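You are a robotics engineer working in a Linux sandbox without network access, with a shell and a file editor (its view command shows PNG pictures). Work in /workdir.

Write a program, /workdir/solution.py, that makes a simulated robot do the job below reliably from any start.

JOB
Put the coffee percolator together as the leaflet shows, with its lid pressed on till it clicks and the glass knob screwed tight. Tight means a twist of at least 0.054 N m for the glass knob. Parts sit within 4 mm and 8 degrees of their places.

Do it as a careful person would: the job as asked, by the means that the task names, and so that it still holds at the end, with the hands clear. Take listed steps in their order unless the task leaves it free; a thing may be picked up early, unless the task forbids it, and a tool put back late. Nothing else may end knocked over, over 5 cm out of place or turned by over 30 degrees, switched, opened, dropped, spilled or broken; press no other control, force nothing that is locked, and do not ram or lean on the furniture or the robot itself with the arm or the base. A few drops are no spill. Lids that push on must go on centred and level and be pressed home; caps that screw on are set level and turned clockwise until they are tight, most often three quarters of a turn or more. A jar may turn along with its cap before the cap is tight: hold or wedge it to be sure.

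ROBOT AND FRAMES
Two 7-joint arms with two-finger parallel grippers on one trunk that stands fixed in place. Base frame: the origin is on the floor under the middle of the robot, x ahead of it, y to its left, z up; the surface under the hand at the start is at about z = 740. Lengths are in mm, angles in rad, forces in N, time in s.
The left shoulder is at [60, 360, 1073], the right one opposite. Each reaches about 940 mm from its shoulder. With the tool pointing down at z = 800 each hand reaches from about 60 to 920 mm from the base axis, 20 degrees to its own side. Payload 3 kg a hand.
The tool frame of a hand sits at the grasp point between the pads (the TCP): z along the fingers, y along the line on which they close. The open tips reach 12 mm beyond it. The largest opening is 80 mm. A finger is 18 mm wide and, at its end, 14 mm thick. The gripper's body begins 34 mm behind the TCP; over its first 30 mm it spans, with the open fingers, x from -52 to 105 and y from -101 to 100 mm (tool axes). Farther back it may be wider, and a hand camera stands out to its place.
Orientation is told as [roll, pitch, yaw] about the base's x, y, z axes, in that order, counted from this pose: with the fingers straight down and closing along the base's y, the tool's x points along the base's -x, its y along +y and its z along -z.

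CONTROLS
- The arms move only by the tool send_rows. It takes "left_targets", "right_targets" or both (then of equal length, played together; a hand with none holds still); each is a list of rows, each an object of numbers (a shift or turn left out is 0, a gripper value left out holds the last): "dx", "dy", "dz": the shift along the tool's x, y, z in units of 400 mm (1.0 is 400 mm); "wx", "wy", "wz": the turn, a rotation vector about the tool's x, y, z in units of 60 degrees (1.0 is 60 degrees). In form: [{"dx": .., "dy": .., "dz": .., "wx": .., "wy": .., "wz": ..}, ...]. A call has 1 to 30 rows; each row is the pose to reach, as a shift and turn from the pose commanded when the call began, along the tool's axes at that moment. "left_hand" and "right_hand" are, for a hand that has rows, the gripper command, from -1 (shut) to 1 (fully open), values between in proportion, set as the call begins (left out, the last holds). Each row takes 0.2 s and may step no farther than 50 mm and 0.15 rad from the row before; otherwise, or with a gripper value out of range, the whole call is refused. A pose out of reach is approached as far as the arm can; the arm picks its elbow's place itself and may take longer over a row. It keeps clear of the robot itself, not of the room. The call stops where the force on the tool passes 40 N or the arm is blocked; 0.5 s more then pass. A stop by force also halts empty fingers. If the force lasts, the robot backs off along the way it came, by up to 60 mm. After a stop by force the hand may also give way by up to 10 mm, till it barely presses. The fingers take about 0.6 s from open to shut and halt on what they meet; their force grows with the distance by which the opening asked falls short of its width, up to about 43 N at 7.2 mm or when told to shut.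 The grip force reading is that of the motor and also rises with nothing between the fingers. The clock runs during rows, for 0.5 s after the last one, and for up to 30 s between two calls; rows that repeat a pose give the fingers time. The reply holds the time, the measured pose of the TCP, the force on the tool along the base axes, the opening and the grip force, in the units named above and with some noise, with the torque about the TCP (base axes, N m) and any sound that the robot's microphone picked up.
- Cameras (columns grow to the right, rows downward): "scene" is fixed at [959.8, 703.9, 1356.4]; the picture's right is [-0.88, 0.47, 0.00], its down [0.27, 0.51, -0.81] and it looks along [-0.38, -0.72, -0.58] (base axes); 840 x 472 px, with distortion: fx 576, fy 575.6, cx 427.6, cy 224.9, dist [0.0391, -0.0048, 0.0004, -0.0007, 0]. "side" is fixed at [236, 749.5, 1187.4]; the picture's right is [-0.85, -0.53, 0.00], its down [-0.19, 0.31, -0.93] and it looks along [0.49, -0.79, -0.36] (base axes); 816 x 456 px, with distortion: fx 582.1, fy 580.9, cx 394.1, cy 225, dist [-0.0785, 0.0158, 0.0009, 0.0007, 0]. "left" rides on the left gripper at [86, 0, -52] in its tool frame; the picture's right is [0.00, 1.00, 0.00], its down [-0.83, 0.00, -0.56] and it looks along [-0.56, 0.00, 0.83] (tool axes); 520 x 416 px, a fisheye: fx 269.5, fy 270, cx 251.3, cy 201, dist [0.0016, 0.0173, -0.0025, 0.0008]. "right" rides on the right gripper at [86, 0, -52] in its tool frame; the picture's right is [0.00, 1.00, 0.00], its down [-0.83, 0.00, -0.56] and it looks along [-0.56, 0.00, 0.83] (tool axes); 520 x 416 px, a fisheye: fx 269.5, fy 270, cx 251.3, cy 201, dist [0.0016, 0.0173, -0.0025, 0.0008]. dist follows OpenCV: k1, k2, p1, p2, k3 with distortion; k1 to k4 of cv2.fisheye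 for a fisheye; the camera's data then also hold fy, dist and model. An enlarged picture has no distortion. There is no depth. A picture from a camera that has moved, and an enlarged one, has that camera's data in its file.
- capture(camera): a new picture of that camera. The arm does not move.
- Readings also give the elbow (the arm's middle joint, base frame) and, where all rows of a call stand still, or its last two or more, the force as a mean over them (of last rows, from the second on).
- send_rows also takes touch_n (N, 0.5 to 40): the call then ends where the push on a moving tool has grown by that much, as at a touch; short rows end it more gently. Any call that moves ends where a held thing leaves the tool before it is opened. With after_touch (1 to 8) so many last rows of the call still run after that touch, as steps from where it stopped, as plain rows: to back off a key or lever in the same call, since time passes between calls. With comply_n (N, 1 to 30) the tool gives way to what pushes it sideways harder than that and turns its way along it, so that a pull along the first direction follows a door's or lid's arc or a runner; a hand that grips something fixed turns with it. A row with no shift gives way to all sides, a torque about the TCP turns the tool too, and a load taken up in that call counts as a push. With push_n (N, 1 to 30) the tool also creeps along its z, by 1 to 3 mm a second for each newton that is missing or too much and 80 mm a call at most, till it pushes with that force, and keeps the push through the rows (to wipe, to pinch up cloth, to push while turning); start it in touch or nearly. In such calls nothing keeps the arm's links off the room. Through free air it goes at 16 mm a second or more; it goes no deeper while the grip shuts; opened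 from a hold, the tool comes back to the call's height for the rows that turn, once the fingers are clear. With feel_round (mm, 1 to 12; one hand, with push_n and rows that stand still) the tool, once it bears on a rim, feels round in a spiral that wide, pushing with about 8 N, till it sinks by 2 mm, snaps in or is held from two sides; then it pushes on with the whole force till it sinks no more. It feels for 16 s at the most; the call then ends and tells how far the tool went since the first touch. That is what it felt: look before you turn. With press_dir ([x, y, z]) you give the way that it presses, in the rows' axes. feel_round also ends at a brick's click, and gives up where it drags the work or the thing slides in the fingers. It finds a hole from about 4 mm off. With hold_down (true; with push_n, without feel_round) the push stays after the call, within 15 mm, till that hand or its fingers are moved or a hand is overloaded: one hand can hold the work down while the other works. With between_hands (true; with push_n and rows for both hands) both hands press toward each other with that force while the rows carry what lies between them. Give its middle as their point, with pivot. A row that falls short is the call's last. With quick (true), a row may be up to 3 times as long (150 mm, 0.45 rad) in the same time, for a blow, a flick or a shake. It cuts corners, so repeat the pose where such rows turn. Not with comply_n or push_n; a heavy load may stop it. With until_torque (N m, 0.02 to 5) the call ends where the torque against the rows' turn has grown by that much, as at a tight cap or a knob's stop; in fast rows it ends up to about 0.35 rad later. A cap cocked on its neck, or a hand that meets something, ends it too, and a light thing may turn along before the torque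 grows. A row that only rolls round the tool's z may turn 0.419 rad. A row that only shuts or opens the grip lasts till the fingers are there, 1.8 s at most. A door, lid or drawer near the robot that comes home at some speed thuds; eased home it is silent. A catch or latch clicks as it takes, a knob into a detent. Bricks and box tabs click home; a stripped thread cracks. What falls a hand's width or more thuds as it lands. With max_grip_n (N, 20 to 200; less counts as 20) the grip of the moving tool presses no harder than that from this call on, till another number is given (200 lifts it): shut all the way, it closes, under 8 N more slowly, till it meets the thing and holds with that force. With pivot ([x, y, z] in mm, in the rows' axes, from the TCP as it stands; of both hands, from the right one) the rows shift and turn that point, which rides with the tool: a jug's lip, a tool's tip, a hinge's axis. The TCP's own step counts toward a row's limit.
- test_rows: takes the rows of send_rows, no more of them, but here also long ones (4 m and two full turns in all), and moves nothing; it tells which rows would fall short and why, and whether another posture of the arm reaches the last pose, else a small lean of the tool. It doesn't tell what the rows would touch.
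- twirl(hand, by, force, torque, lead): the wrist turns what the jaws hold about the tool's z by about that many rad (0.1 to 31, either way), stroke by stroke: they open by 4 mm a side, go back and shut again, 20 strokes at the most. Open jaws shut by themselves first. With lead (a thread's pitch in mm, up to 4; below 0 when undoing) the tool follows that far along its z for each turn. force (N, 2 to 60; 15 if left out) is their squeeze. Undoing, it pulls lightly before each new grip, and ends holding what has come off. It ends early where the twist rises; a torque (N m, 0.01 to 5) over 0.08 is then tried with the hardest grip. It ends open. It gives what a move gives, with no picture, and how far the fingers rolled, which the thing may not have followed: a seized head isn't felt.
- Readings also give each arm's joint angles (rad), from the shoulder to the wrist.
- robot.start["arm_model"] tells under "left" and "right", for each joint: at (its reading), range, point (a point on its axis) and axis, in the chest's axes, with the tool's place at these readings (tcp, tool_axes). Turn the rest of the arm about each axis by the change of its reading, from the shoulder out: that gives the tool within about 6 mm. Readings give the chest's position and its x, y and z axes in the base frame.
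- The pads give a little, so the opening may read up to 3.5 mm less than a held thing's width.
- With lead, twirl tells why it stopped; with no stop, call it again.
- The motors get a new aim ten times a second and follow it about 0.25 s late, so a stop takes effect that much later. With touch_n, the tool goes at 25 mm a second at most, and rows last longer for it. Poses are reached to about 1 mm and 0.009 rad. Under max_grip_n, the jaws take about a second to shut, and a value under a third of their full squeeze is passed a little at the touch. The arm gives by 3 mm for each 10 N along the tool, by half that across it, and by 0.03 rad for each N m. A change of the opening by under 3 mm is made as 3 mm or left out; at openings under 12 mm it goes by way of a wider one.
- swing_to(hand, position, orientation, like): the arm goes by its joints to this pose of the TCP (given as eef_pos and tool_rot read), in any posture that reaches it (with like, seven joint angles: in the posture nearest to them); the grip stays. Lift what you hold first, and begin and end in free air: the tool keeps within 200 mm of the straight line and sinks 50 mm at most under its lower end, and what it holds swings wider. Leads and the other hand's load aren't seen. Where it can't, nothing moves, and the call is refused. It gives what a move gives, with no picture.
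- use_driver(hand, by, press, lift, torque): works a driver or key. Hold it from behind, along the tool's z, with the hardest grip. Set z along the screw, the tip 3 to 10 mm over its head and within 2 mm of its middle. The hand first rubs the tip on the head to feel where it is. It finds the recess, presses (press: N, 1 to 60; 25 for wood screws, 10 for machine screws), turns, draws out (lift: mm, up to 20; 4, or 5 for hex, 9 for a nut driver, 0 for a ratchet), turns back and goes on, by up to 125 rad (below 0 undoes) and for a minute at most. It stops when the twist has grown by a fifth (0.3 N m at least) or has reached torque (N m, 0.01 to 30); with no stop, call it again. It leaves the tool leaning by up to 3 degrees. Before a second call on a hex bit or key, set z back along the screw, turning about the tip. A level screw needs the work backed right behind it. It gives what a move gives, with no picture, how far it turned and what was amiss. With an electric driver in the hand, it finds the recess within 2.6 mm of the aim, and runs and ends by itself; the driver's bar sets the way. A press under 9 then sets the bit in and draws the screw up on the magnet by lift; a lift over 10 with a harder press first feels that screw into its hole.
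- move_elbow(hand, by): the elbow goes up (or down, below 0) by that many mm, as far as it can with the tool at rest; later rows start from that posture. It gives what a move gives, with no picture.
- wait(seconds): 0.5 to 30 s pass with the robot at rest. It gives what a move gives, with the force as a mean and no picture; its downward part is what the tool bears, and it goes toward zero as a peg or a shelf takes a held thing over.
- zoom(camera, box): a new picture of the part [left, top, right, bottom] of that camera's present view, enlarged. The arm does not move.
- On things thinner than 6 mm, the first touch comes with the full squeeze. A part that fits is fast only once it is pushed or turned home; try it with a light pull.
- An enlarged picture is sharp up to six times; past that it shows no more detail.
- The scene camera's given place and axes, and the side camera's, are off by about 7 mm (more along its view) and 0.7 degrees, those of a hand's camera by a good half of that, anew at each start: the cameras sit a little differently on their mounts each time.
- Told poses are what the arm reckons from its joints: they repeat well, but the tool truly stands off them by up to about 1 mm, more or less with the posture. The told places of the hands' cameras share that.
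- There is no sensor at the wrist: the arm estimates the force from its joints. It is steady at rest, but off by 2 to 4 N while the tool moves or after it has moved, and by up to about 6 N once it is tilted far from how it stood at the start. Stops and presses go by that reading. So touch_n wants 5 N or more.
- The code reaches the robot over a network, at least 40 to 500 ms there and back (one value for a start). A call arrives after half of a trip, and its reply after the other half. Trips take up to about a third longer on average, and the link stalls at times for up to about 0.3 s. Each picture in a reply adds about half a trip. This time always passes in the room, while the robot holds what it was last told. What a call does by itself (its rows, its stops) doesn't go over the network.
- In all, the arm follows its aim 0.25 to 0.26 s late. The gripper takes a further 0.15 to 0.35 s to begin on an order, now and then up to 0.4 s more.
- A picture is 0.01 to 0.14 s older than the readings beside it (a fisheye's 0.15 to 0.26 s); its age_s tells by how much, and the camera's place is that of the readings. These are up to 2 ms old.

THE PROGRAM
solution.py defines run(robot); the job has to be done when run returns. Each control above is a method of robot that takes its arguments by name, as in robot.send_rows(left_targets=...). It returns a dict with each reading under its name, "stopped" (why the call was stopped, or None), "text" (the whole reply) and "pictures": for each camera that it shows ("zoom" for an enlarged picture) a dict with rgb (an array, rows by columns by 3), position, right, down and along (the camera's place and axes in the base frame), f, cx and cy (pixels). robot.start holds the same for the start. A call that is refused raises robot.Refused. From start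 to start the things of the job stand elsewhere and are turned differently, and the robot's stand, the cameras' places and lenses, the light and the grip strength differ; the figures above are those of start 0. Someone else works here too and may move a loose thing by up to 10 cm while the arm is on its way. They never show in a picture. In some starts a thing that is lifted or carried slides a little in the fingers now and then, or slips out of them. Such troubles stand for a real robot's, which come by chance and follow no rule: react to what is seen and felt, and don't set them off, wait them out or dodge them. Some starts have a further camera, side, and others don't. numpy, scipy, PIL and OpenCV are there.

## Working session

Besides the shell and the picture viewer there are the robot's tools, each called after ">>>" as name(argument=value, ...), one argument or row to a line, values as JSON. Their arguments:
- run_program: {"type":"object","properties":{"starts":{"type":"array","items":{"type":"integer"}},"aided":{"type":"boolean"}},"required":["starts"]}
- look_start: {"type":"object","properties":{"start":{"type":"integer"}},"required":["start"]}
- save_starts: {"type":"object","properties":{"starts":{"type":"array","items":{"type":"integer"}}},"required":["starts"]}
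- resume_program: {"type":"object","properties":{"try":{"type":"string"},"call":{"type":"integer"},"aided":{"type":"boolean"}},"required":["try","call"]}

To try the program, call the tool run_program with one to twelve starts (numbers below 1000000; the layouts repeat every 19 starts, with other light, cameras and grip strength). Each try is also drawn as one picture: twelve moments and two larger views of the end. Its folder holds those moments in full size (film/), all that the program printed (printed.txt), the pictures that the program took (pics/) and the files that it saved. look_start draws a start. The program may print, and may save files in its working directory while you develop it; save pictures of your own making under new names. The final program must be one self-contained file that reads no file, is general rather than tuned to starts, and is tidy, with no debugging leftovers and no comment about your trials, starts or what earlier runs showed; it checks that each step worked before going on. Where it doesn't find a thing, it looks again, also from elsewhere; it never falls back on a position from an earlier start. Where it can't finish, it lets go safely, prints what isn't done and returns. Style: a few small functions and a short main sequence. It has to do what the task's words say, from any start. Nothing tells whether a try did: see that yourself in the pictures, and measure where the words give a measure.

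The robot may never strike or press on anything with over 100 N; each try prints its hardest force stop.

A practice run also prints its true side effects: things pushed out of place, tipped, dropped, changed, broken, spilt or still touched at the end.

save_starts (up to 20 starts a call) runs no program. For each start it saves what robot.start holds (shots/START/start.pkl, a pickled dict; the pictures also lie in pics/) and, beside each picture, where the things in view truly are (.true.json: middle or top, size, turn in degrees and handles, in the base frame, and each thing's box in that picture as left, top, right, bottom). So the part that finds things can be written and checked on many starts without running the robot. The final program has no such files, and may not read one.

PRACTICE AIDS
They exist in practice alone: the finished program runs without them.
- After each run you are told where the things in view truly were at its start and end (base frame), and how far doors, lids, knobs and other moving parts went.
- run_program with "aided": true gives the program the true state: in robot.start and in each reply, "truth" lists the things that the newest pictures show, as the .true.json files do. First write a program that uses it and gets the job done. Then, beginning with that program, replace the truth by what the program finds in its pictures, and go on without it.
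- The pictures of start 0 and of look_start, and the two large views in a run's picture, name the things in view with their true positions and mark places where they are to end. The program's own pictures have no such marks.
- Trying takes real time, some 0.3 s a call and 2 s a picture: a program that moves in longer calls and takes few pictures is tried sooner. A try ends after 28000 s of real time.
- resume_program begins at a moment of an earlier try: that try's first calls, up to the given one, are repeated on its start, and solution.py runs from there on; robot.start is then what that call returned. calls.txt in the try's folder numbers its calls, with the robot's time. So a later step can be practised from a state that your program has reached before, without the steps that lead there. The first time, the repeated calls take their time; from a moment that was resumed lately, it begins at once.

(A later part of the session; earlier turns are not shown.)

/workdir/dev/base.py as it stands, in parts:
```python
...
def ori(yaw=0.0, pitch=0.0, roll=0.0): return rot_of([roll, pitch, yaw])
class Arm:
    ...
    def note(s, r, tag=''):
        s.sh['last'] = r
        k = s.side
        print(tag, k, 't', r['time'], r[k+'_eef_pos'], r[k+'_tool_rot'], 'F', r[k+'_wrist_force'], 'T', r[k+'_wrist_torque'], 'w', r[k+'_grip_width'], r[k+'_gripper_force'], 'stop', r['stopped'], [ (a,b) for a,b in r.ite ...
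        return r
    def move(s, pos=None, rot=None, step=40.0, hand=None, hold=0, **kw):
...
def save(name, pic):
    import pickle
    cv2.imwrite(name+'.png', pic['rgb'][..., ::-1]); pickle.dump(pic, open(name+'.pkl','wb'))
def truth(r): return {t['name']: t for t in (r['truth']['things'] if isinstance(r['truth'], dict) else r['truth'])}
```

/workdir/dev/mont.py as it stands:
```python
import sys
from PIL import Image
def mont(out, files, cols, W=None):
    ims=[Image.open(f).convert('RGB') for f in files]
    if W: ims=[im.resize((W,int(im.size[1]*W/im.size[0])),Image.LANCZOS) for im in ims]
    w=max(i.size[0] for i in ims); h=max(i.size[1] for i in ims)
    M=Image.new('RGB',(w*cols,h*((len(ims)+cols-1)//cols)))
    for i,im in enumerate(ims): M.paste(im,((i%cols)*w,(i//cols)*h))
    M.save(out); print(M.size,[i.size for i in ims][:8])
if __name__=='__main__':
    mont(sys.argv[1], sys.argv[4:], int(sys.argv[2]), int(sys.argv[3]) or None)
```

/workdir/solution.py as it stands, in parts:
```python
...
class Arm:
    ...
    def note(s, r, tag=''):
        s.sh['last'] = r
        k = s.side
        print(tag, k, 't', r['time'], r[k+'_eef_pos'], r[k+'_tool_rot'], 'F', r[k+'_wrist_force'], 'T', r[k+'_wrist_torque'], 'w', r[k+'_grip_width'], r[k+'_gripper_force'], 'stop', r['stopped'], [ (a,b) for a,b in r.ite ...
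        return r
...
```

View /workdir/dev/b.png

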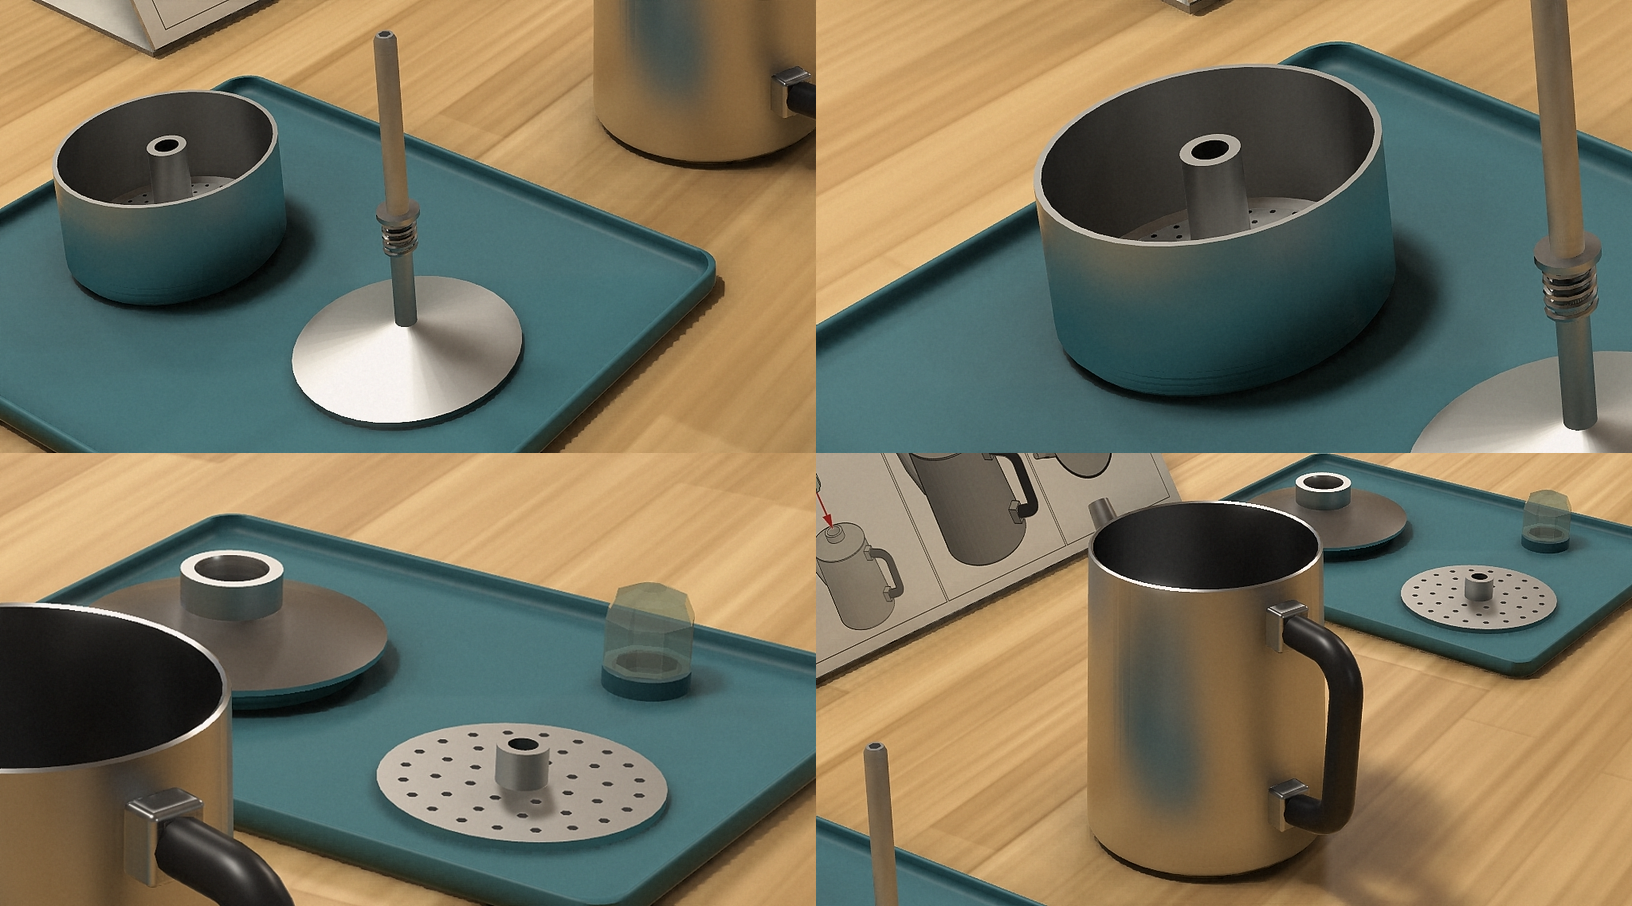

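View /workdir/dev/a.png

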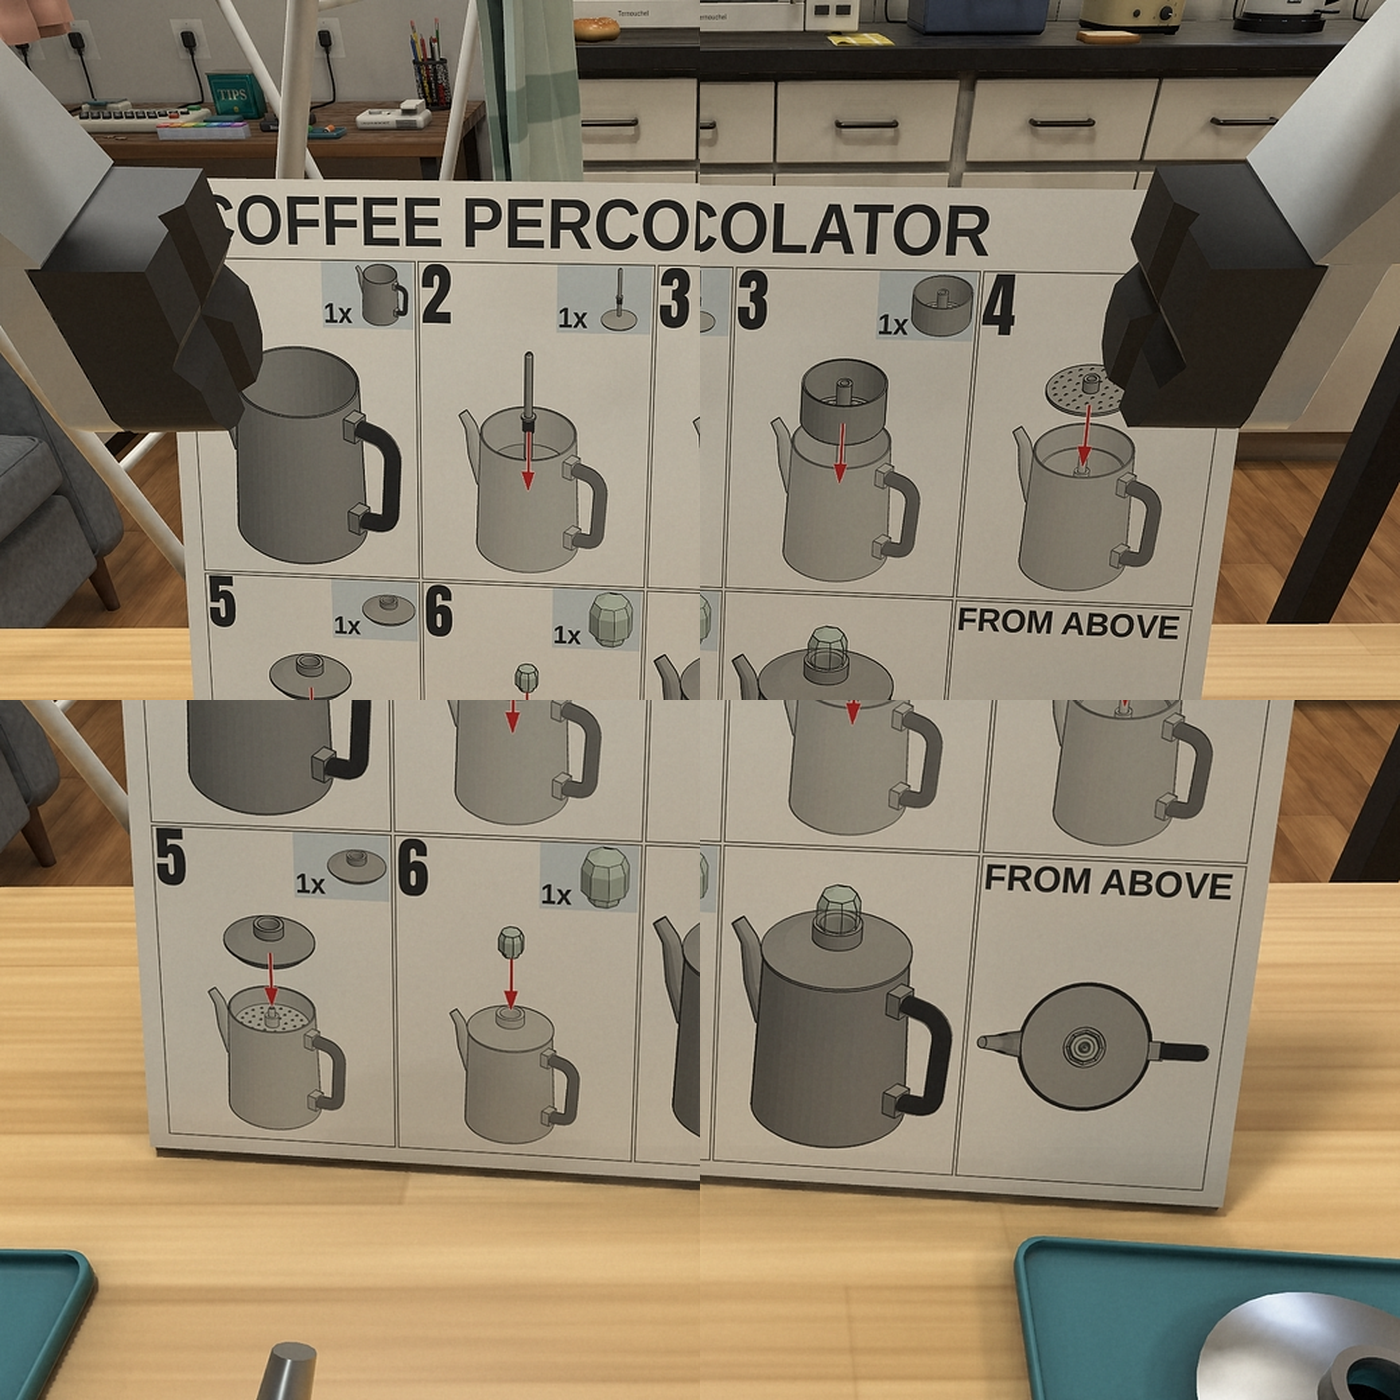

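```bash
cd /workdir; cat > dev/geo.py <<'EOF'
import numpy as np, pickle
def load(n): return pickle.load(open(n,'rb'))
def ray(p,u,v):
    d=p['right']*(u-p['cx'])/p['f']+p['down']*(v-p['cy'])/p['f']+p['along']; return d
def at_z(p,u,v,z):
    d=ray(p,u,v); return p['position']+d*(z-p['position'][2])/d[2]
def at_axis(p,u,v,xy):
    d=ray(p,u,v); t=np.dot(np.array(xy)-p['position'][:2],d[:2])/np.dot(d[:2],d[:2]); return p['position']+d*t
EOF
cd runs/002_start0; PYTHONPATH=../../dev python3 - <<'EOF'
from geo import *
np.set_printoptions(precision=1,suppress=True)
def circ(p,z,l,r,t,b,cu,cv,name):
    A,B=at_z(p,cu,t,z),at_z(p,cu,b,z); C,D=at_z(p,l,cv,z),at_z(p,r,cv,z)
    print(name,'z',z,'dia_v',round(np.linalg.norm(A-B),1),'dia_h',round(np.linalg.norm(C-D),1),'c',(A+B)/2,(C+D)/2)
p=load('plate_z.pkl'); print(p['f'],p['cx'],p['cy'],p['position'])
for z in (746,747,748): circ(p,z,47,479,58,418,263,238,'plate')
circ(p,759,223,304,262,328,263,295,'hub'); circ(p,759,240,287,276,315,263,295,'hole')
p=load('lid_z.pkl')
for z in (752,754,756,758): circ(p,z,29,488,39,425,259,232,'lid')
circ(p,776,178,341,248,378,259,313,'collar'); circ(p,776,200,319,266,361,259,313,'hole')
p=load('basket_z.pkl')
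circ(p,790,51,439,158,464,245,311,'rim'); circ(p,790,59,431,165,459,245,311,'rim in')
for z in (786,788,790): circ(p,z,211,279,299,354,245,326,'tube'); circ(p,z,224,266,310,343,245,326,'hole')
p=load('stem_z.pkl')
for z in (746,748): circ(p,z,152,354,82,262,253,172,'foot')
circ(p,877,238,260,399,416,249,407,'tip')
for z in (808,812,816): circ(p,z,229,274,239,277,251,258,'flange')
p=load('pot_z.pkl')
circ(p,875,99,391,135,427,245,281,'rim'); circ(p,875,105,385,141,420,245,281,'rim in')
circ(p,745,158,344,169,355,251,262,'ring'); circ(p,745,171,330,182,341,251,262,'ring in')
p=load('side_stem.pkl')
for n,(u,v) in dict(top=(385,35),flange=(398,212),spring_b=(401,250),cone=(405,322),foot=(407,350)).items(): print(n,at_axis(p,u,v,(636,326)))
print('shaft',np.linalg.norm(at_axis(p,379,100,(636,326))-at_axis(p,401,100,(636,326))))
p=load('side_lid.pkl')
for n,(u,v) in dict(top=(232,115),base=(233,148)).items(): print('lid',n,at_axis(p,u,v,(756,-207)))
for n,(u,v) in dict(top=(522,291),base=(522,326)).items(): print('plate',n,at_axis(p,u,v,(630,-162)))
EOF
```

```text
955.6 260.9 259.8 [ 515.9 -162.   915.5]
plate z 746 dia_v 92.8 dia_h 91.6 c [ 633.1 -161.9  746. ] [ 627.1 -161.9  746. ]
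plate z 747 dia_v 92.3 dia_h 91.1 c [ 632.4 -161.9  747. ] [ 626.5 -161.9  747. ]
plate z 748 dia_v 91.7 dia_h 90.6 c [ 631.7 -161.9  748. ] [ 625.8 -161.9  748. ]
hub z 759 dia_v 16.8 dia_h 16.5 c [ 632.7 -161.9  759. ] [ 632.5 -161.8  759. ]
hole z 759 dia_v 9.9 dia_h 9.6 c [ 632.7 -161.9  759. ] [ 632.5 -161.8  759. ]
lid z 752 dia_v 109.6 dia_h 108.1 c [ 760.3 -207.   752. ] [ 753. -207.  752.]
lid z 754 dia_v 108.4 dia_h 107.0 c [ 759. -207.  754.] [ 751.7 -207.1  754. ]
lid z 756 dia_v 107.3 dia_h 105.8 c [ 757.6 -207.   756. ] [ 750.4 -207.1  756. ]
lid z 758 dia_v 106.1 dia_h 104.7 c [ 756.3 -207.   758. ] [ 749.2 -207.1  758. ]
collar z 776 dia_v 35.6 dia_h 35.5 c [ 759.5 -207.   776. ] [ 758.7 -206.9  776. ]
hole z 776 dia_v 26.0 dia_h 26.0 c [ 759.3 -207.   776. ] [ 758.7 -206.9  776. ]
rim z 790 dia_v 85.7 dia_h 86.3 c [762.6 319.9 790. ] [758.5 319.9 790. ]
rim in z 790 dia_v 82.3 dia_h 82.7 c [762.6 319.9 790. ] [758.5 319.9 790. ]
tube z 786 dia_v 15.9 dia_h 15.6 c [766.1 319.8 786. ] [765.8 319.8 786. ]
hole z 786 dia_v 9.5 dia_h 9.6 c [766.  319.8 786. ] [765.8 319.8 786. ]
tube z 788 dia_v 15.7 dia_h 15.4 c [764.5 319.9 788. ] [764.3 319.9 788. ]
hole z 788 dia_v 9.4 dia_h 9.5 c [764.4 319.9 788. ] [764.3 319.9 788. ]
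tube z 790 dia_v 15.6 dia_h 15.3 c [763.  319.9 790. ] [762.7 319.9 790. ]
hole z 790 dia_v 9.3 dia_h 9.4 c [762.9 319.9 790. ] [762.7 319.9 790. ]
foot z 746 dia_v 85.0 dia_h 84.8 c [638.3 322.5 746. ] [634.9 322.6 746. ]
foot z 748 dia_v 84.3 dia_h 84.2 c [637.2 322.6 748. ] [633.9 322.6 748. ]
tip z 877 dia_v 6.5 dia_h 6.0 c [639.2 322.7 877. ] [638.9 322.7 877. ]
flange z 808 dia_v 16.1 dia_h 15.8 c [636.7 322.5 808. ] [636.6 322.6 808. ]
flange z 812 dia_v 15.8 dia_h 15.5 c [634.  322.5 812. ] [633.9 322.7 812. ]
flange z 816 dia_v 15.5 dia_h 15.2 c [631.3 322.6 816. ] [631.2 322.8 816. ]
rim z 875 dia_v 101.7 dia_h 101.4 c [640.5 110.1 875. ] [639.9 110.  875. ]
rim in z 875 dia_v 97.1 dia_h 97.2 c [640.3 110.1 875. ] [639.9 110.1 875. ]
ring z 745 dia_v 102.7 dia_h 102.5 c [640.5 109.9 745. ] [640.2 109.9 745. ]
ring in z 745 dia_v 87.7 dia_h 87.6 c [640.1 109.9 745. ] [640.2 109.6 745. ]
top [638.6 328.5 869.6]
flange [638.7 328.6 796.1]
spring_b [638.7 328.5 779.5]
cone [639.  328.9 747.4]
foot [639.1 328.9 734.6]
shaft 7.745205795209419
lid top [ 755.9 -207.1  768.3]
lid base [ 755.4 -207.3  756.5]
plate top [ 629.  -162.4  750.8]
plate base [ 628.5 -162.7  739. ]
```

```bash
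cd /workdir; cat dev/base.py > solution.py; cat >> solution.py <<'EOF'
def run(robot):
    sh = {'last': robot.start}
    L, R = Arm(robot,'left',sh), Arm(robot,'right',sh)
    T = {k: np.array(v['centre']) for k,v in truth(robot.start).items()}
    def look(A, name, tgt, dist, yaw, pitch, size):
        Rm = ori(yaw,pitch)
        along = Rm @ np.array([-0.5635,0,0.8261])
        cam = np.array(tgt) - along*dist
        A.move(cam - Rm@np.array([86,0,-52]), Rm, hold=2)
        half = int(270*size/dist)
        r = robot.zoom(camera=A.side, box=[251-half,201-half,251+half,201+half]); p = r['pictures']['zoom']
        p['tcp']=r[A.side+'_eef_pos']; p['rpy']=r[A.side+'_tool_rot']; save(name, p)
    V = [(0,0),(0.9,0),(0.9,0.45),(0,0.45),(-0.9,0.45),(-0.9,0)]
    R.move([600,-250,1000], ori())
    for k in range(3): R.note(robot.wait(seconds=0.5),'wait')
    for k in range(4): R.move(R.pos+[0.4,0,0])
    for k in range(3): R.move([600,-250,1000], ori())
    for n,key,d,size in [('plate','spreader plate',270,60),('lid','percolator lid',270,70),('knob','glass knob',270,30)]:
        for i,(y,p) in enumerate(V): look(R,f'{n}{i}',T[key],d,y,p,size)
    R.move([550,-350,1050], ori())
    for n,key,d,size,dz in [('stem','pump stem',290,95,0),('basket','coffee basket',290,65,10),('pot','percolator pot',230,75,68)]:
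        L.move([600,300,1050], ori())
        for i,(y,p) in enumerate(V): look(L,f'{n}{i}',T[key]+[0,0,dz],d,y,p,size)
    L.move([550,350,1050], ori())
EOF
```

```text
(no output)
```

>>> run_program(
  starts=[2,4],
  aided=true,
)

```text
start 2: the program crashed; ended at 14 s after 13 calls; force stops 0; side effects: none; picture: runs/003_start2/film.png
truly, at the start (base frame, mm): percolator pot middle [762.0, 28.0, 807.0], turned -178.0 degrees; pump stem middle [639.0, 329.0, 810.0], turned -81.0 degrees; coffee basket middle [761.0, 349.0, 767.0], turned -81.0 degrees; spreader plate middle [627.0, -240.0, 751.0], turned -90.0 degrees; percolator lid middle [757.0, -275.0, 760.0], turned -90.0 degrees; glass knob middle [500.0, -307.0, 757.0], turned 85.0 degrees; lid tray middle [695.0, -275.0, 745.0], turned -90.0 degrees; pump tray middle [700.0, 339.0, 745.0], turned -81.0 degrees
truly, at the end (base frame, mm): percolator pot middle [762.0, 28.0, 807.0], turned -178.0 degrees; pump stem middle [639.0, 329.0, 810.0], turned -81.0 degrees; coffee basket middle [761.0, 349.0, 767.0], turned -81.0 degrees; spreader plate middle [627.0, -240.0, 751.0], turned -90.0 degrees; percolator lid middle [757.0, -275.0, 760.0], turned -90.0 degrees; glass knob middle [500.0, -307.0, 757.0], turned 85.0 degrees; lid tray middle [695.0, -275.0, 745.0], turned -90.0 degrees; pump tray middle [700.0, 339.0, 745.0], turned -81.0 degrees
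move right t 1.1 [600.8, -250.5, 1000.2] [0.0, 0.002, 0.0] F [-1.1, 0.5, 2.4] T [-0.2, -0.3, 0.01] w 80.0 0.0 stop None []
wait right t 2.4 [600.5, -250.4, 1000.0] [0.0, 0.0, 0.002] F [-1.4, 0.3, 1.9] T [-0.2, -0.28, 0.03] w 80.0 0.0 stop None []
wait right t 3.7 [600.5, -250.4, 1000.0] [0.0, 0.0, 0.002] F [-1.4, 0.3, 1.9] T [-0.23, -0.25, 0.03] w 80.0 0.1 stop None []
wait right t 4.9 [600.5, -250.4, 1000.0] [0.0, 0.0, 0.002] F [-1.3, 0.3, 1.9] T [-0.24, -0.25, 0.03] w 80.0 0.0 stop None []
move right t 5.9 [600.5, -250.4, 1000.0] [0.0, 0.0, 0.002] F [-1.4, 0.3, 1.9] T [-0.22, -0.28, 0.02] w 80.0 0.2 stop None []
move right t 6.9 [601.0, -249.8, 1000.0] [0.0, 0.0, 0.002] F [-0.7, -0.1, 1.5] T [-0.2, -0.25, 0.07] w 80.0 0.0 stop None []
move right t 7.9 [600.8, -250.1, 1000.2] [0.0, 0.0, 0.0] F [-0.5, -0.1, 1.5] T [-0.22, -0.23, 0.06] w 80.0 0.1 stop None []
move right t 8.8 [601.5, -250.0, 1000.2] [0.0, 0.0, 0.0] F [0.2, -0.2, 1.4] T [-0.22, -0.12, -0.04] w 80.0 0.1 stop None []
move right t 9.8 [600.2, -250.6, 999.7] [0.0, 0.0, 0.0] F [-0.3, 0.0, 1.1] T [-0.18, -0.14, -0.01] w 80.0 0.1 stop None []
move right t 10.8 [599.8, -249.5, 999.9] [0.0, 0.0, 0.002] F [-0.1, 0.1, 1.3] T [-0.09, -0.11, 0.06] w 80.0 0.1 stop None []
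move right t 11.8 [600.3, -250.5, 1000.0] [0.0, 0.0, 0.0] F [0.1, 0.2, 1.3] T [-0.1, -0.11, 0.03] w 80.0 0.1 stop None []
move right t 13.5 [560.5, -239.7, 922.2] [0.0, 0.0, 0.002] F [1.2, 0.5, 2.1] T [-0.26, 0.06, -0.1] w 80.0 0.1 stop None []
Traceback (most recent call last):
  File "solution.py", line 51, in run
    for i,(y,p) in enumerate(V): look(R,f'{n}{i}',T[key],d,y,p,size)
                                 ~~~~^^^^^^^^^^^^^^^^^^^^^^^^^^^^^^^
  File "solution.py", line 44, in look
    p['tcp']=r[A.side+'_eef_pos']; p['rpy']=r[A.side+'_tool_rot']; save(name, p)
             ~^^^^^^^^^^^^^^^^^^^
KeyError: 'right_eef_pos'

start 4: the program crashed; ended at 15 s after 13 calls; force stops 0; side effects: none; picture: runs/003_start4/film.png
truly, at the start (base frame, mm): percolator pot middle [683.0, 116.0, 807.0], turned 107.0 degrees; pump stem middle [584.0, 399.0, 810.0], turned -98.0 degrees; coffee basket middle [707.0, 382.0, 767.0], turned -98.0 degrees; spreader plate middle [582.0, -113.0, 751.0], turned -91.0 degrees; percolator lid middle [711.0, -151.0, 760.0], turned -91.0 degrees; glass knob middle [536.0, -206.0, 761.0], turned -108.0 degrees; lid tray middle [649.0, -149.0, 745.0], turned -91.0 degrees; pump tray middle [645.0, 390.0, 745.0], turned -98.0 degrees
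truly, at the end (base frame, mm): percolator pot middle [683.0, 116.0, 807.0], turned 107.0 degrees; pump stem middle [584.0, 399.0, 810.0], turned -98.0 degrees; coffee basket middle [707.0, 382.0, 767.0], turned -98.0 degrees; spreader plate middle [582.0, -113.0, 751.0], turned -91.0 degrees; percolator lid middle [711.0, -151.0, 760.0], turned -91.0 degrees; glass knob middle [536.0, -206.0, 761.0], turned -108.0 degrees; lid tray middle [649.0, -149.0, 745.0], turned -91.0 degrees; pump tray middle [645.0, 390.0, 745.0], turned -98.0 degrees
move right t 1.7 [599.6, -250.2, 1000.8] [0.002, 0.0, 0.002] F [-0.9, -0.4, 0.3] T [0.1, 0.04, -0.24] w 79.9 0.1 stop None []
wait right t 3.0 [599.7, -250.4, 1000.4] [0.0, 0.0, 0.0] F [-0.4, -0.7, -0.4] T [0.13, 0.11, -0.22] w 79.9 0.1 stop None []
wait right t 4.2 [599.7, -250.4, 1000.4] [0.0, 0.0, 0.0] F [-0.5, -0.8, -0.3] T [0.14, 0.11, -0.23] w 79.9 0.0 stop None []
wait right t 5.5 [599.7, -250.4, 1000.4] [0.0, 0.0, 0.0] F [-0.4, -0.7, -0.4] T [0.13, 0.1, -0.23] w 79.9 0.1 stop None []
move right t 6.4 [599.7, -250.4, 1000.4] [0.0, 0.0, 0.0] F [-0.5, -0.7, -0.4] T [0.12, 0.1, -0.23] w 79.9 0.0 stop None []
move right t 7.4 [600.7, -250.0, 1000.3] [0.0, 0.0, 0.0] F [-0.5, -0.9, 0.0] T [0.18, 0.1, -0.19] w 79.9 0.1 stop None []
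move right t 8.4 [601.2, -250.8, 1000.3] [0.0, 0.0, 0.0] F [0.0, -0.3, -0.7] T [0.14, 0.07, -0.24] w 79.9 0.1 stop None []
move right t 9.4 [601.1, -250.7, 1000.3] [0.0, 0.0, 0.0] F [-0.1, -0.3, -0.7] T [0.13, 0.08, -0.23] w 79.9 0.1 stop None []
move right t 10.3 [600.6, -250.0, 1000.2] [0.0, 0.0, 0.0] F [0.8, -0.7, -0.3] T [0.19, 0.17, -0.19] w 79.9 0.1 stop None []
move right t 11.3 [600.7, -250.0, 1000.2] [0.0, 0.0, 0.0] F [0.7, -0.6, -0.2] T [0.17, 0.16, -0.17] w 79.9 0.1 stop None []
move right t 12.3 [599.1, -249.7, 999.4] [0.0, 0.0, 0.0] F [0.3, -0.4, 0.1] T [0.17, 0.13, -0.09] w 79.9 0.0 stop None []
move right t 14.4 [515.8, -112.5, 922.5] [0.0, 0.0, 0.0] F [1.4, -1.1, -1.1] T [0.06, 0.15, -0.12] w 79.9 0.1 stop None []
Traceback (most recent call last):
  File "solution.py", line 51, in run
    for i,(y,p) in enumerate(V): look(R,f'{n}{i}',T[key],d,y,p,size)
                                 ~~~~^^^^^^^^^^^^^^^^^^^^^^^^^^^^^^^
  File "solution.py", line 44, in look
    p['tcp']=r[A.side+'_eef_pos']; p['rpy']=r[A.side+'_tool_rot']; save(name, p)
             ~^^^^^^^^^^^^^^^^^^^
KeyError: 'right_eef_pos'
```

```bash
cd /workdir; sed -i "s/p\['tcp'\]=r\[A.side+'_eef_pos'\]; p\['rpy'\]=r\[A.side+'_tool_rot'\];/p['tcp']=A.pos; p['R']=A.rot;/; /for k in range/d" solution.py; sed -i "s/^        print(tag, k/        if r['stopped'] or tag!='move': print(tag, k/" solution.py; tail -25 solution.py | head -8
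```

```text
def save(name, pic):
    import pickle
    cv2.imwrite(name+'.png', pic['rgb'][..., ::-1]); pickle.dump(pic, open(name+'.pkl','wb'))
def truth(r): return {t['name']: t for t in (r['truth']['things'] if isinstance(r['truth'], dict) else r['truth'])}
def run(robot):
    sh = {'last': robot.start}
    L, R = Arm(robot,'left',sh), Arm(robot,'right',sh)
    T = {k: np.array(v['centre']) for k,v in truth(robot.start).items()}
```

>>> run_program(
  starts=[2,4],
  aided=true,
)

```text
start 2: the program ran to its end; ended at 107 s after 78 calls; force stops 0; side effects: none; picture: runs/004_start2/film.png
truly, at the start (base frame, mm): percolator pot middle [762.0, 28.0, 807.0], turned -178.0 degrees; pump stem middle [639.0, 329.0, 810.0], turned -81.0 degrees; coffee basket middle [761.0, 349.0, 767.0], turned -81.0 degrees; spreader plate middle [627.0, -240.0, 751.0], turned -90.0 degrees; percolator lid middle [757.0, -275.0, 760.0], turned -90.0 degrees; glass knob middle [500.0, -307.0, 757.0], turned 85.0 degrees; lid tray middle [695.0, -275.0, 745.0], turned -90.0 degrees; pump tray middle [700.0, 339.0, 745.0], turned -81.0 degrees
truly, at the end (base frame, mm): percolator pot middle [762.0, 28.0, 807.0], turned -178.0 degrees; pump stem middle [639.0, 329.0, 810.0], turned -81.0 degrees; coffee basket middle [761.0, 349.0, 767.0], turned -81.0 degrees; spreader plate middle [627.0, -240.0, 751.0], turned -90.0 degrees; percolator lid middle [757.0, -275.0, 760.0], turned -90.0 degrees; glass knob middle [500.0, -307.0, 757.0], turned 85.0 degrees; pump tray middle [700.0, 339.0, 745.0], turned -81.0 degrees; lid tray middle [695.0, -275.0, 745.0], turned -90.0 degrees

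start 4: the program ran to its end; ended at 110 s after 78 calls; force stops 0; side effects: none; picture: runs/004_start4/film.png
truly, at the start (base frame, mm): percolator pot middle [683.0, 116.0, 807.0], turned 107.0 degrees; pump stem middle [584.0, 399.0, 810.0], turned -98.0 degrees; coffee basket middle [707.0, 382.0, 767.0], turned -98.0 degrees; spreader plate middle [582.0, -113.0, 751.0], turned -91.0 degrees; percolator lid middle [711.0, -151.0, 760.0], turned -91.0 degrees; glass knob middle [536.0, -206.0, 761.0], turned -108.0 degrees; lid tray middle [649.0, -149.0, 745.0], turned -91.0 degrees; pump tray middle [645.0, 390.0, 745.0], turned -98.0 degrees
truly, at the end (base frame, mm): percolator pot middle [683.0, 116.0, 807.0], turned 107.0 degrees; pump stem middle [584.0, 399.0, 810.0], turned -98.0 degrees; coffee basket middle [707.0, 382.0, 767.0], turned -98.0 degrees; spreader plate middle [582.0, -113.0, 751.0], turned -91.0 degrees; percolator lid middle [711.0, -151.0, 760.0], turned -91.0 degrees; glass knob middle [536.0, -206.0, 761.0], turned -108.0 degrees; pump tray middle [645.0, 390.0, 745.0], turned -98.0 degrees; lid tray middle [649.0, -149.0, 745.0], turned -91.0 degrees
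```

```bash
cd /workdir/runs/004_start2; python3 ../../dev/mont.py ../../dev/a.png 6 300 plate?.png lid?.png knob?.png stem?.png basket?.png pot?.png
```

```text
(1800, 1800) [(300, 300), (300, 300), (300, 300), (300, 300), (300, 300), (300, 300), (300, 300), (300, 300)]
```

View /workdir/dev/a.png

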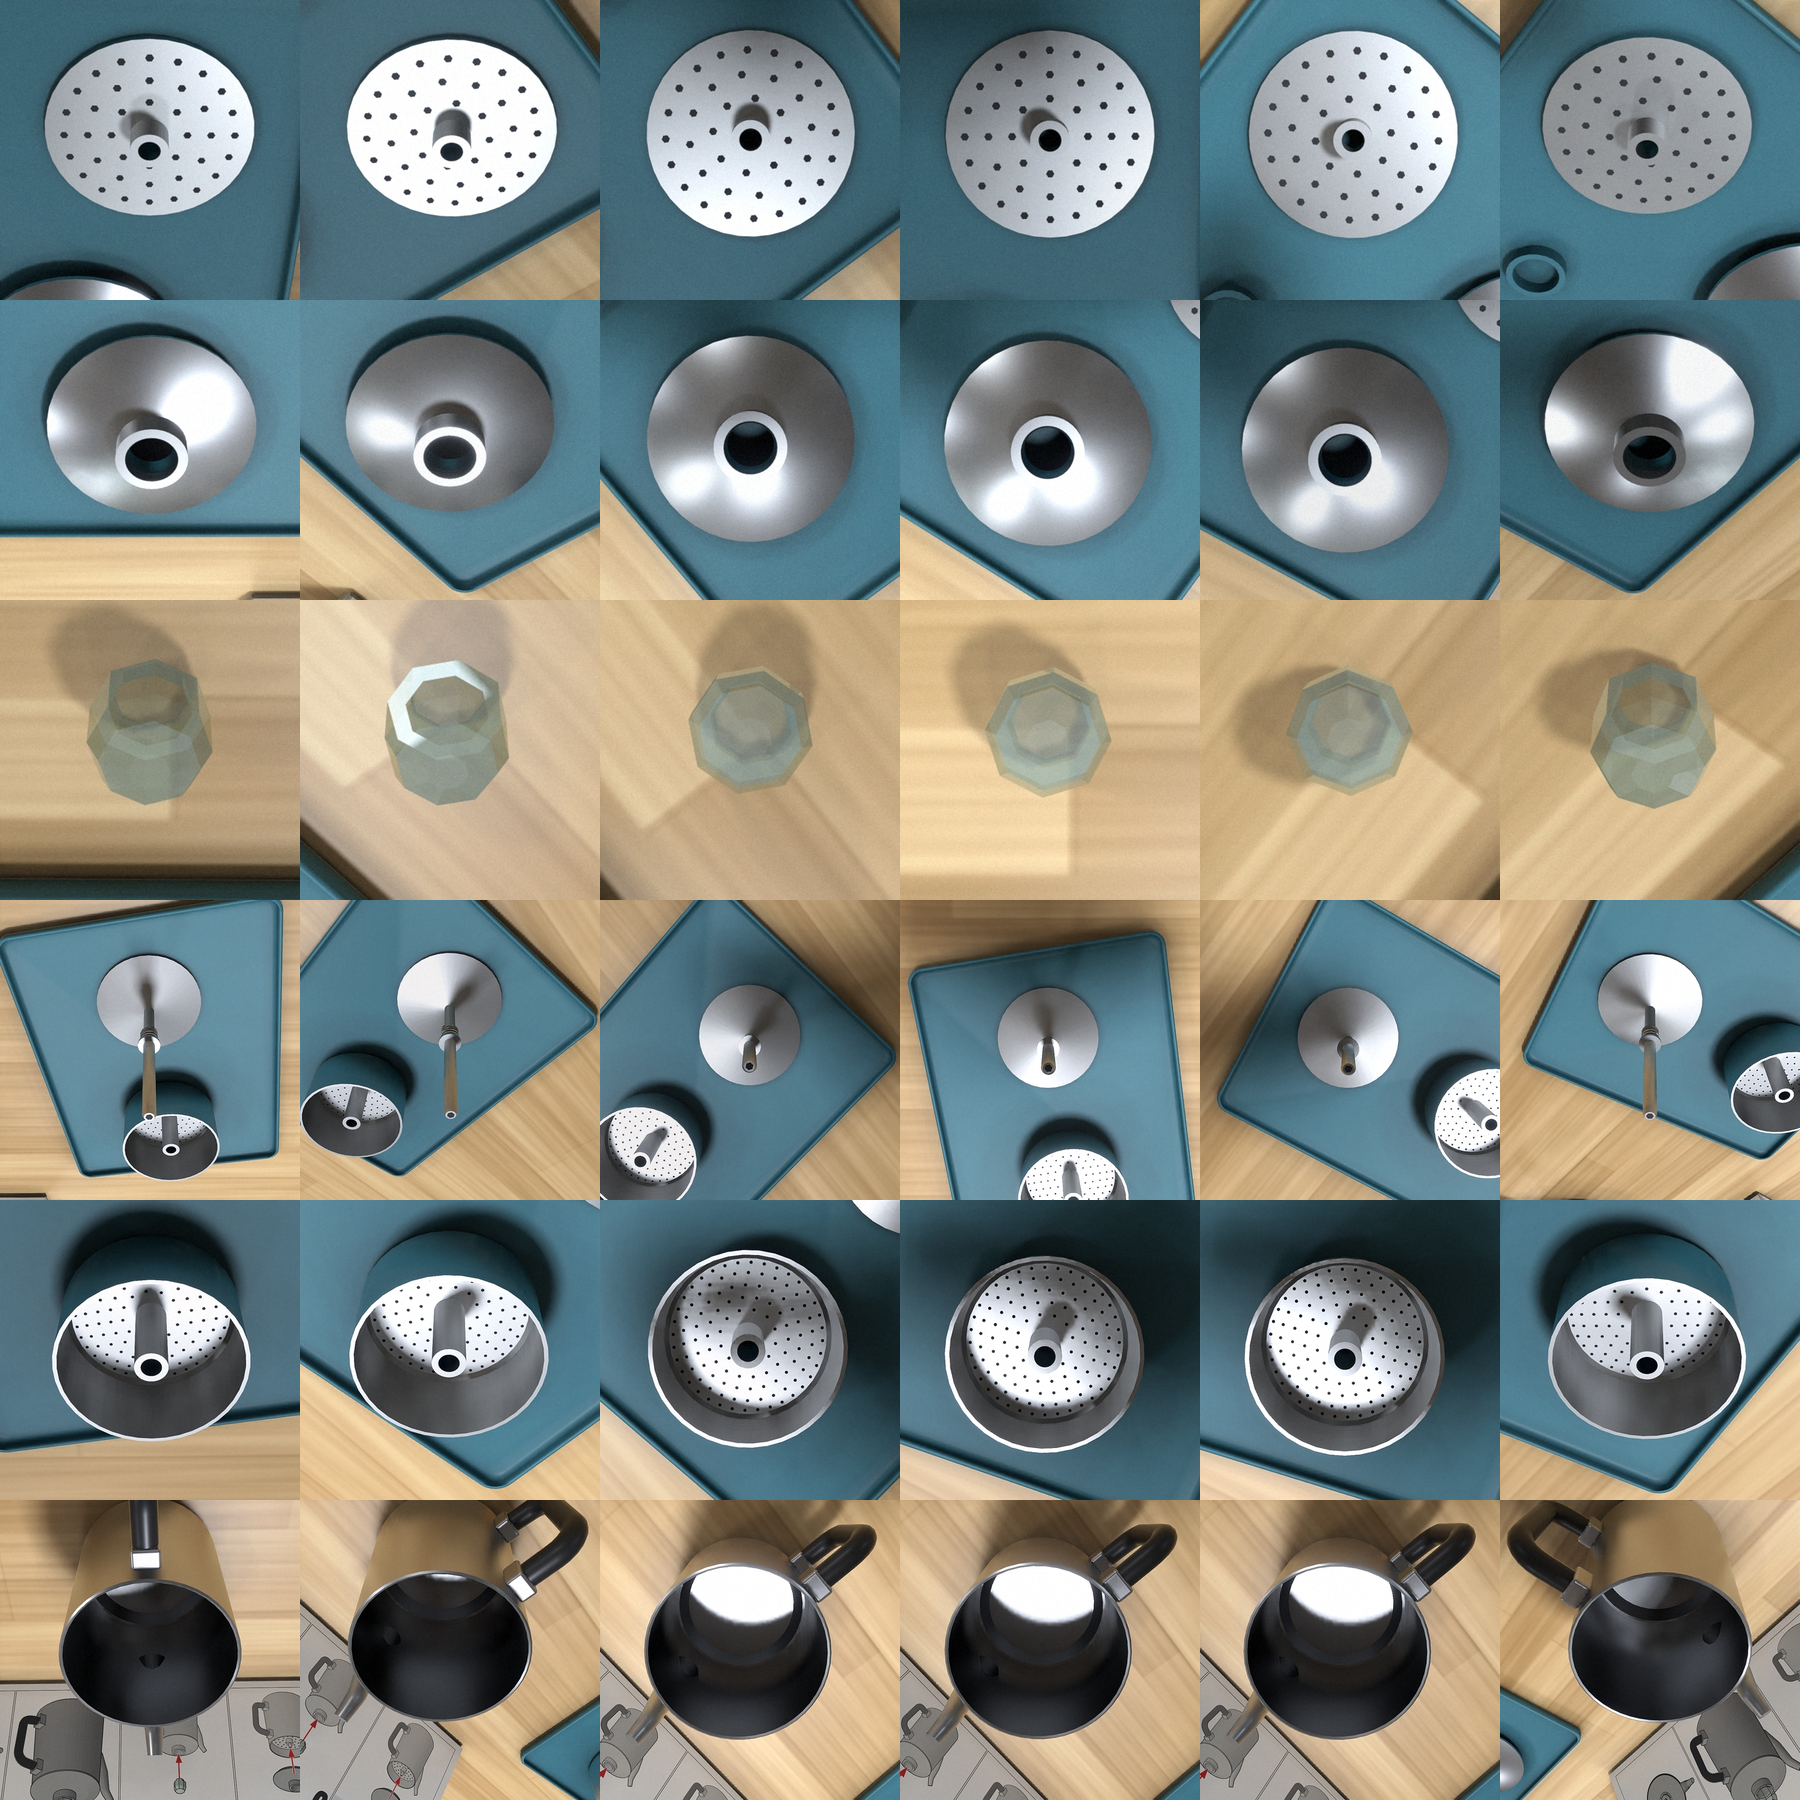

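```bash
cd /workdir; python3 -c "
import pickle,json,glob,numpy as np
for i in range(19):
    s=pickle.load(open(f'shots/{i}/start.pkl','rb'))
    T={}
    for f in glob.glob(f'shots/{i}/pics/*.true.json'):
        for t in json.load(open(f))['things']: T[t['name'].split()[-1]]=np.array(t['centre'])
    S={k:np.array(s['chest position'])+np.array(s['arm_model'][k]['point'][0]) for k in ('left','right')}
    d=lambda h,n:int(np.linalg.norm((T[n]-S[h])[:2]))
    print(i,S['left'],S['right'],'pot L/R',d('left','pot'),d('right','pot'),'stem',d('left','stem'),'bask',d('left','basket'),'plate',d('right','plate'),'lid',d('right','lid'),'knob',d('right','knob'))
"; cat runs/004_start2/calls.txt | sed -n 58,78p | cut -c1-200
```

```text
0 [  60.   359.9 1073.2] [  60.  -360.1 1073.2] pot L/R 621 744 stem 576 bask 700 plate 603 lid 712 knob 578
1 [  59.8  360.  1072.9] [  59.8 -360.  1072.9] pot L/R 758 712 stem 546 bask 665 plate 524 lid 651 knob 563
2 [  59.9  360.2 1073.1] [  59.9 -359.8 1073.1] pot L/R 776 802 stem 579 bask 701 plate 579 lid 702 knob 443
3 [  60.   360.2 1073. ] [  60.  -359.8 1073. ] pot L/R 613 754 stem 576 bask 699 plate 610 lid 726 knob 572
4 [  60.1  360.1 1073.1] [  60.1 -359.9 1073.1] pot L/R 669 783 stem 525 bask 647 plate 577 lid 683 knob 500
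5 [  60.   359.8 1073. ] [  60.  -360.2 1073. ] pot L/R 683 703 stem 520 bask 644 plate 560 lid 676 knob 390
6 [  60.   360.1 1072.9] [  60.  -359.9 1072.9] pot L/R 657 817 stem 526 bask 648 plate 583 lid 688 knob 510
7 [  60.   360.1 1073.1] [  60.  -359.9 1073.1] pot L/R 745 829 stem 623 bask 747 plate 639 lid 759 knob 537
8 [  60.   360.1 1073.1] [  60.  -359.9 1073.1] pot L/R 712 716 stem 535 bask 649 plate 528 lid 650 knob 544
9 [  60.2  360.1 1073. ] [  60.2 -359.9 1073. ] pot L/R 675 718 stem 578 bask 701 plate 579 lid 701 knob 482
10 [  59.9  360.  1073. ] [  59.9 -360.  1073. ] pot L/R 686 746 stem 526 bask 650 plate 550 lid 665 knob 512
11 [  60.   359.9 1072.9] [  60.  -360.1 1072.9] pot L/R 771 795 stem 627 bask 747 plate 628 lid 751 knob 536
12 [  60.1  360.1 1073. ] [  60.1 -359.9 1073. ] pot L/R 648 790 stem 528 bask 651 plate 585 lid 690 knob 583
13 [  60.   359.7 1073. ] [  60.  -360.3 1073. ] pot L/R 620 684 stem 524 bask 645 plate 550 lid 670 knob 482
14 [  60.  360. 1073.] [  60. -360. 1073.] pot L/R 756 788 stem 578 bask 701 plate 579 lid 702 knob 546
15 [  60.   359.9 1072.9] [  60.  -360.1 1072.9] pot L/R 618 781 stem 530 bask 654 plate 588 lid 686 knob 475
16 [  60.   359.9 1072.8] [  60.  -360.1 1072.8] pot L/R 738 775 stem 524 bask 647 plate 556 lid 675 knob 410
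17 [  59.9  359.9 1073. ] [  59.9 -360.1 1073. ] pot L/R 565 726 stem 531 bask 654 plate 562 lid 676 knob 482
18 [  60.   360.  1073.1] [  60.  -360.  1073.1] pot L/R 683 660 stem 529 bask 653 plate 532 lid 661 knob 353
58 78.5 s zoom
59 80.2 s send_rows
60 80.5 s zoom
61 81.6 s send_rows
62 81.9 s zoom
63 85.6 s send_rows
64 85.9 s zoom
65 88.2 s send_rows
66 90.9 s send_rows
67 91.2 s zoom
68 93.9 s send_rows
69 94.1 s zoom
70 95.8 s send_rows
71 96.1 s zoom
72 97.2 s send_rows
73 97.4 s zoom
74 98.5 s send_rows
75 98.8 s zoom
76 102.9 s send_rows
77 103.2 s zoom
78 106.6 s send_rows
```

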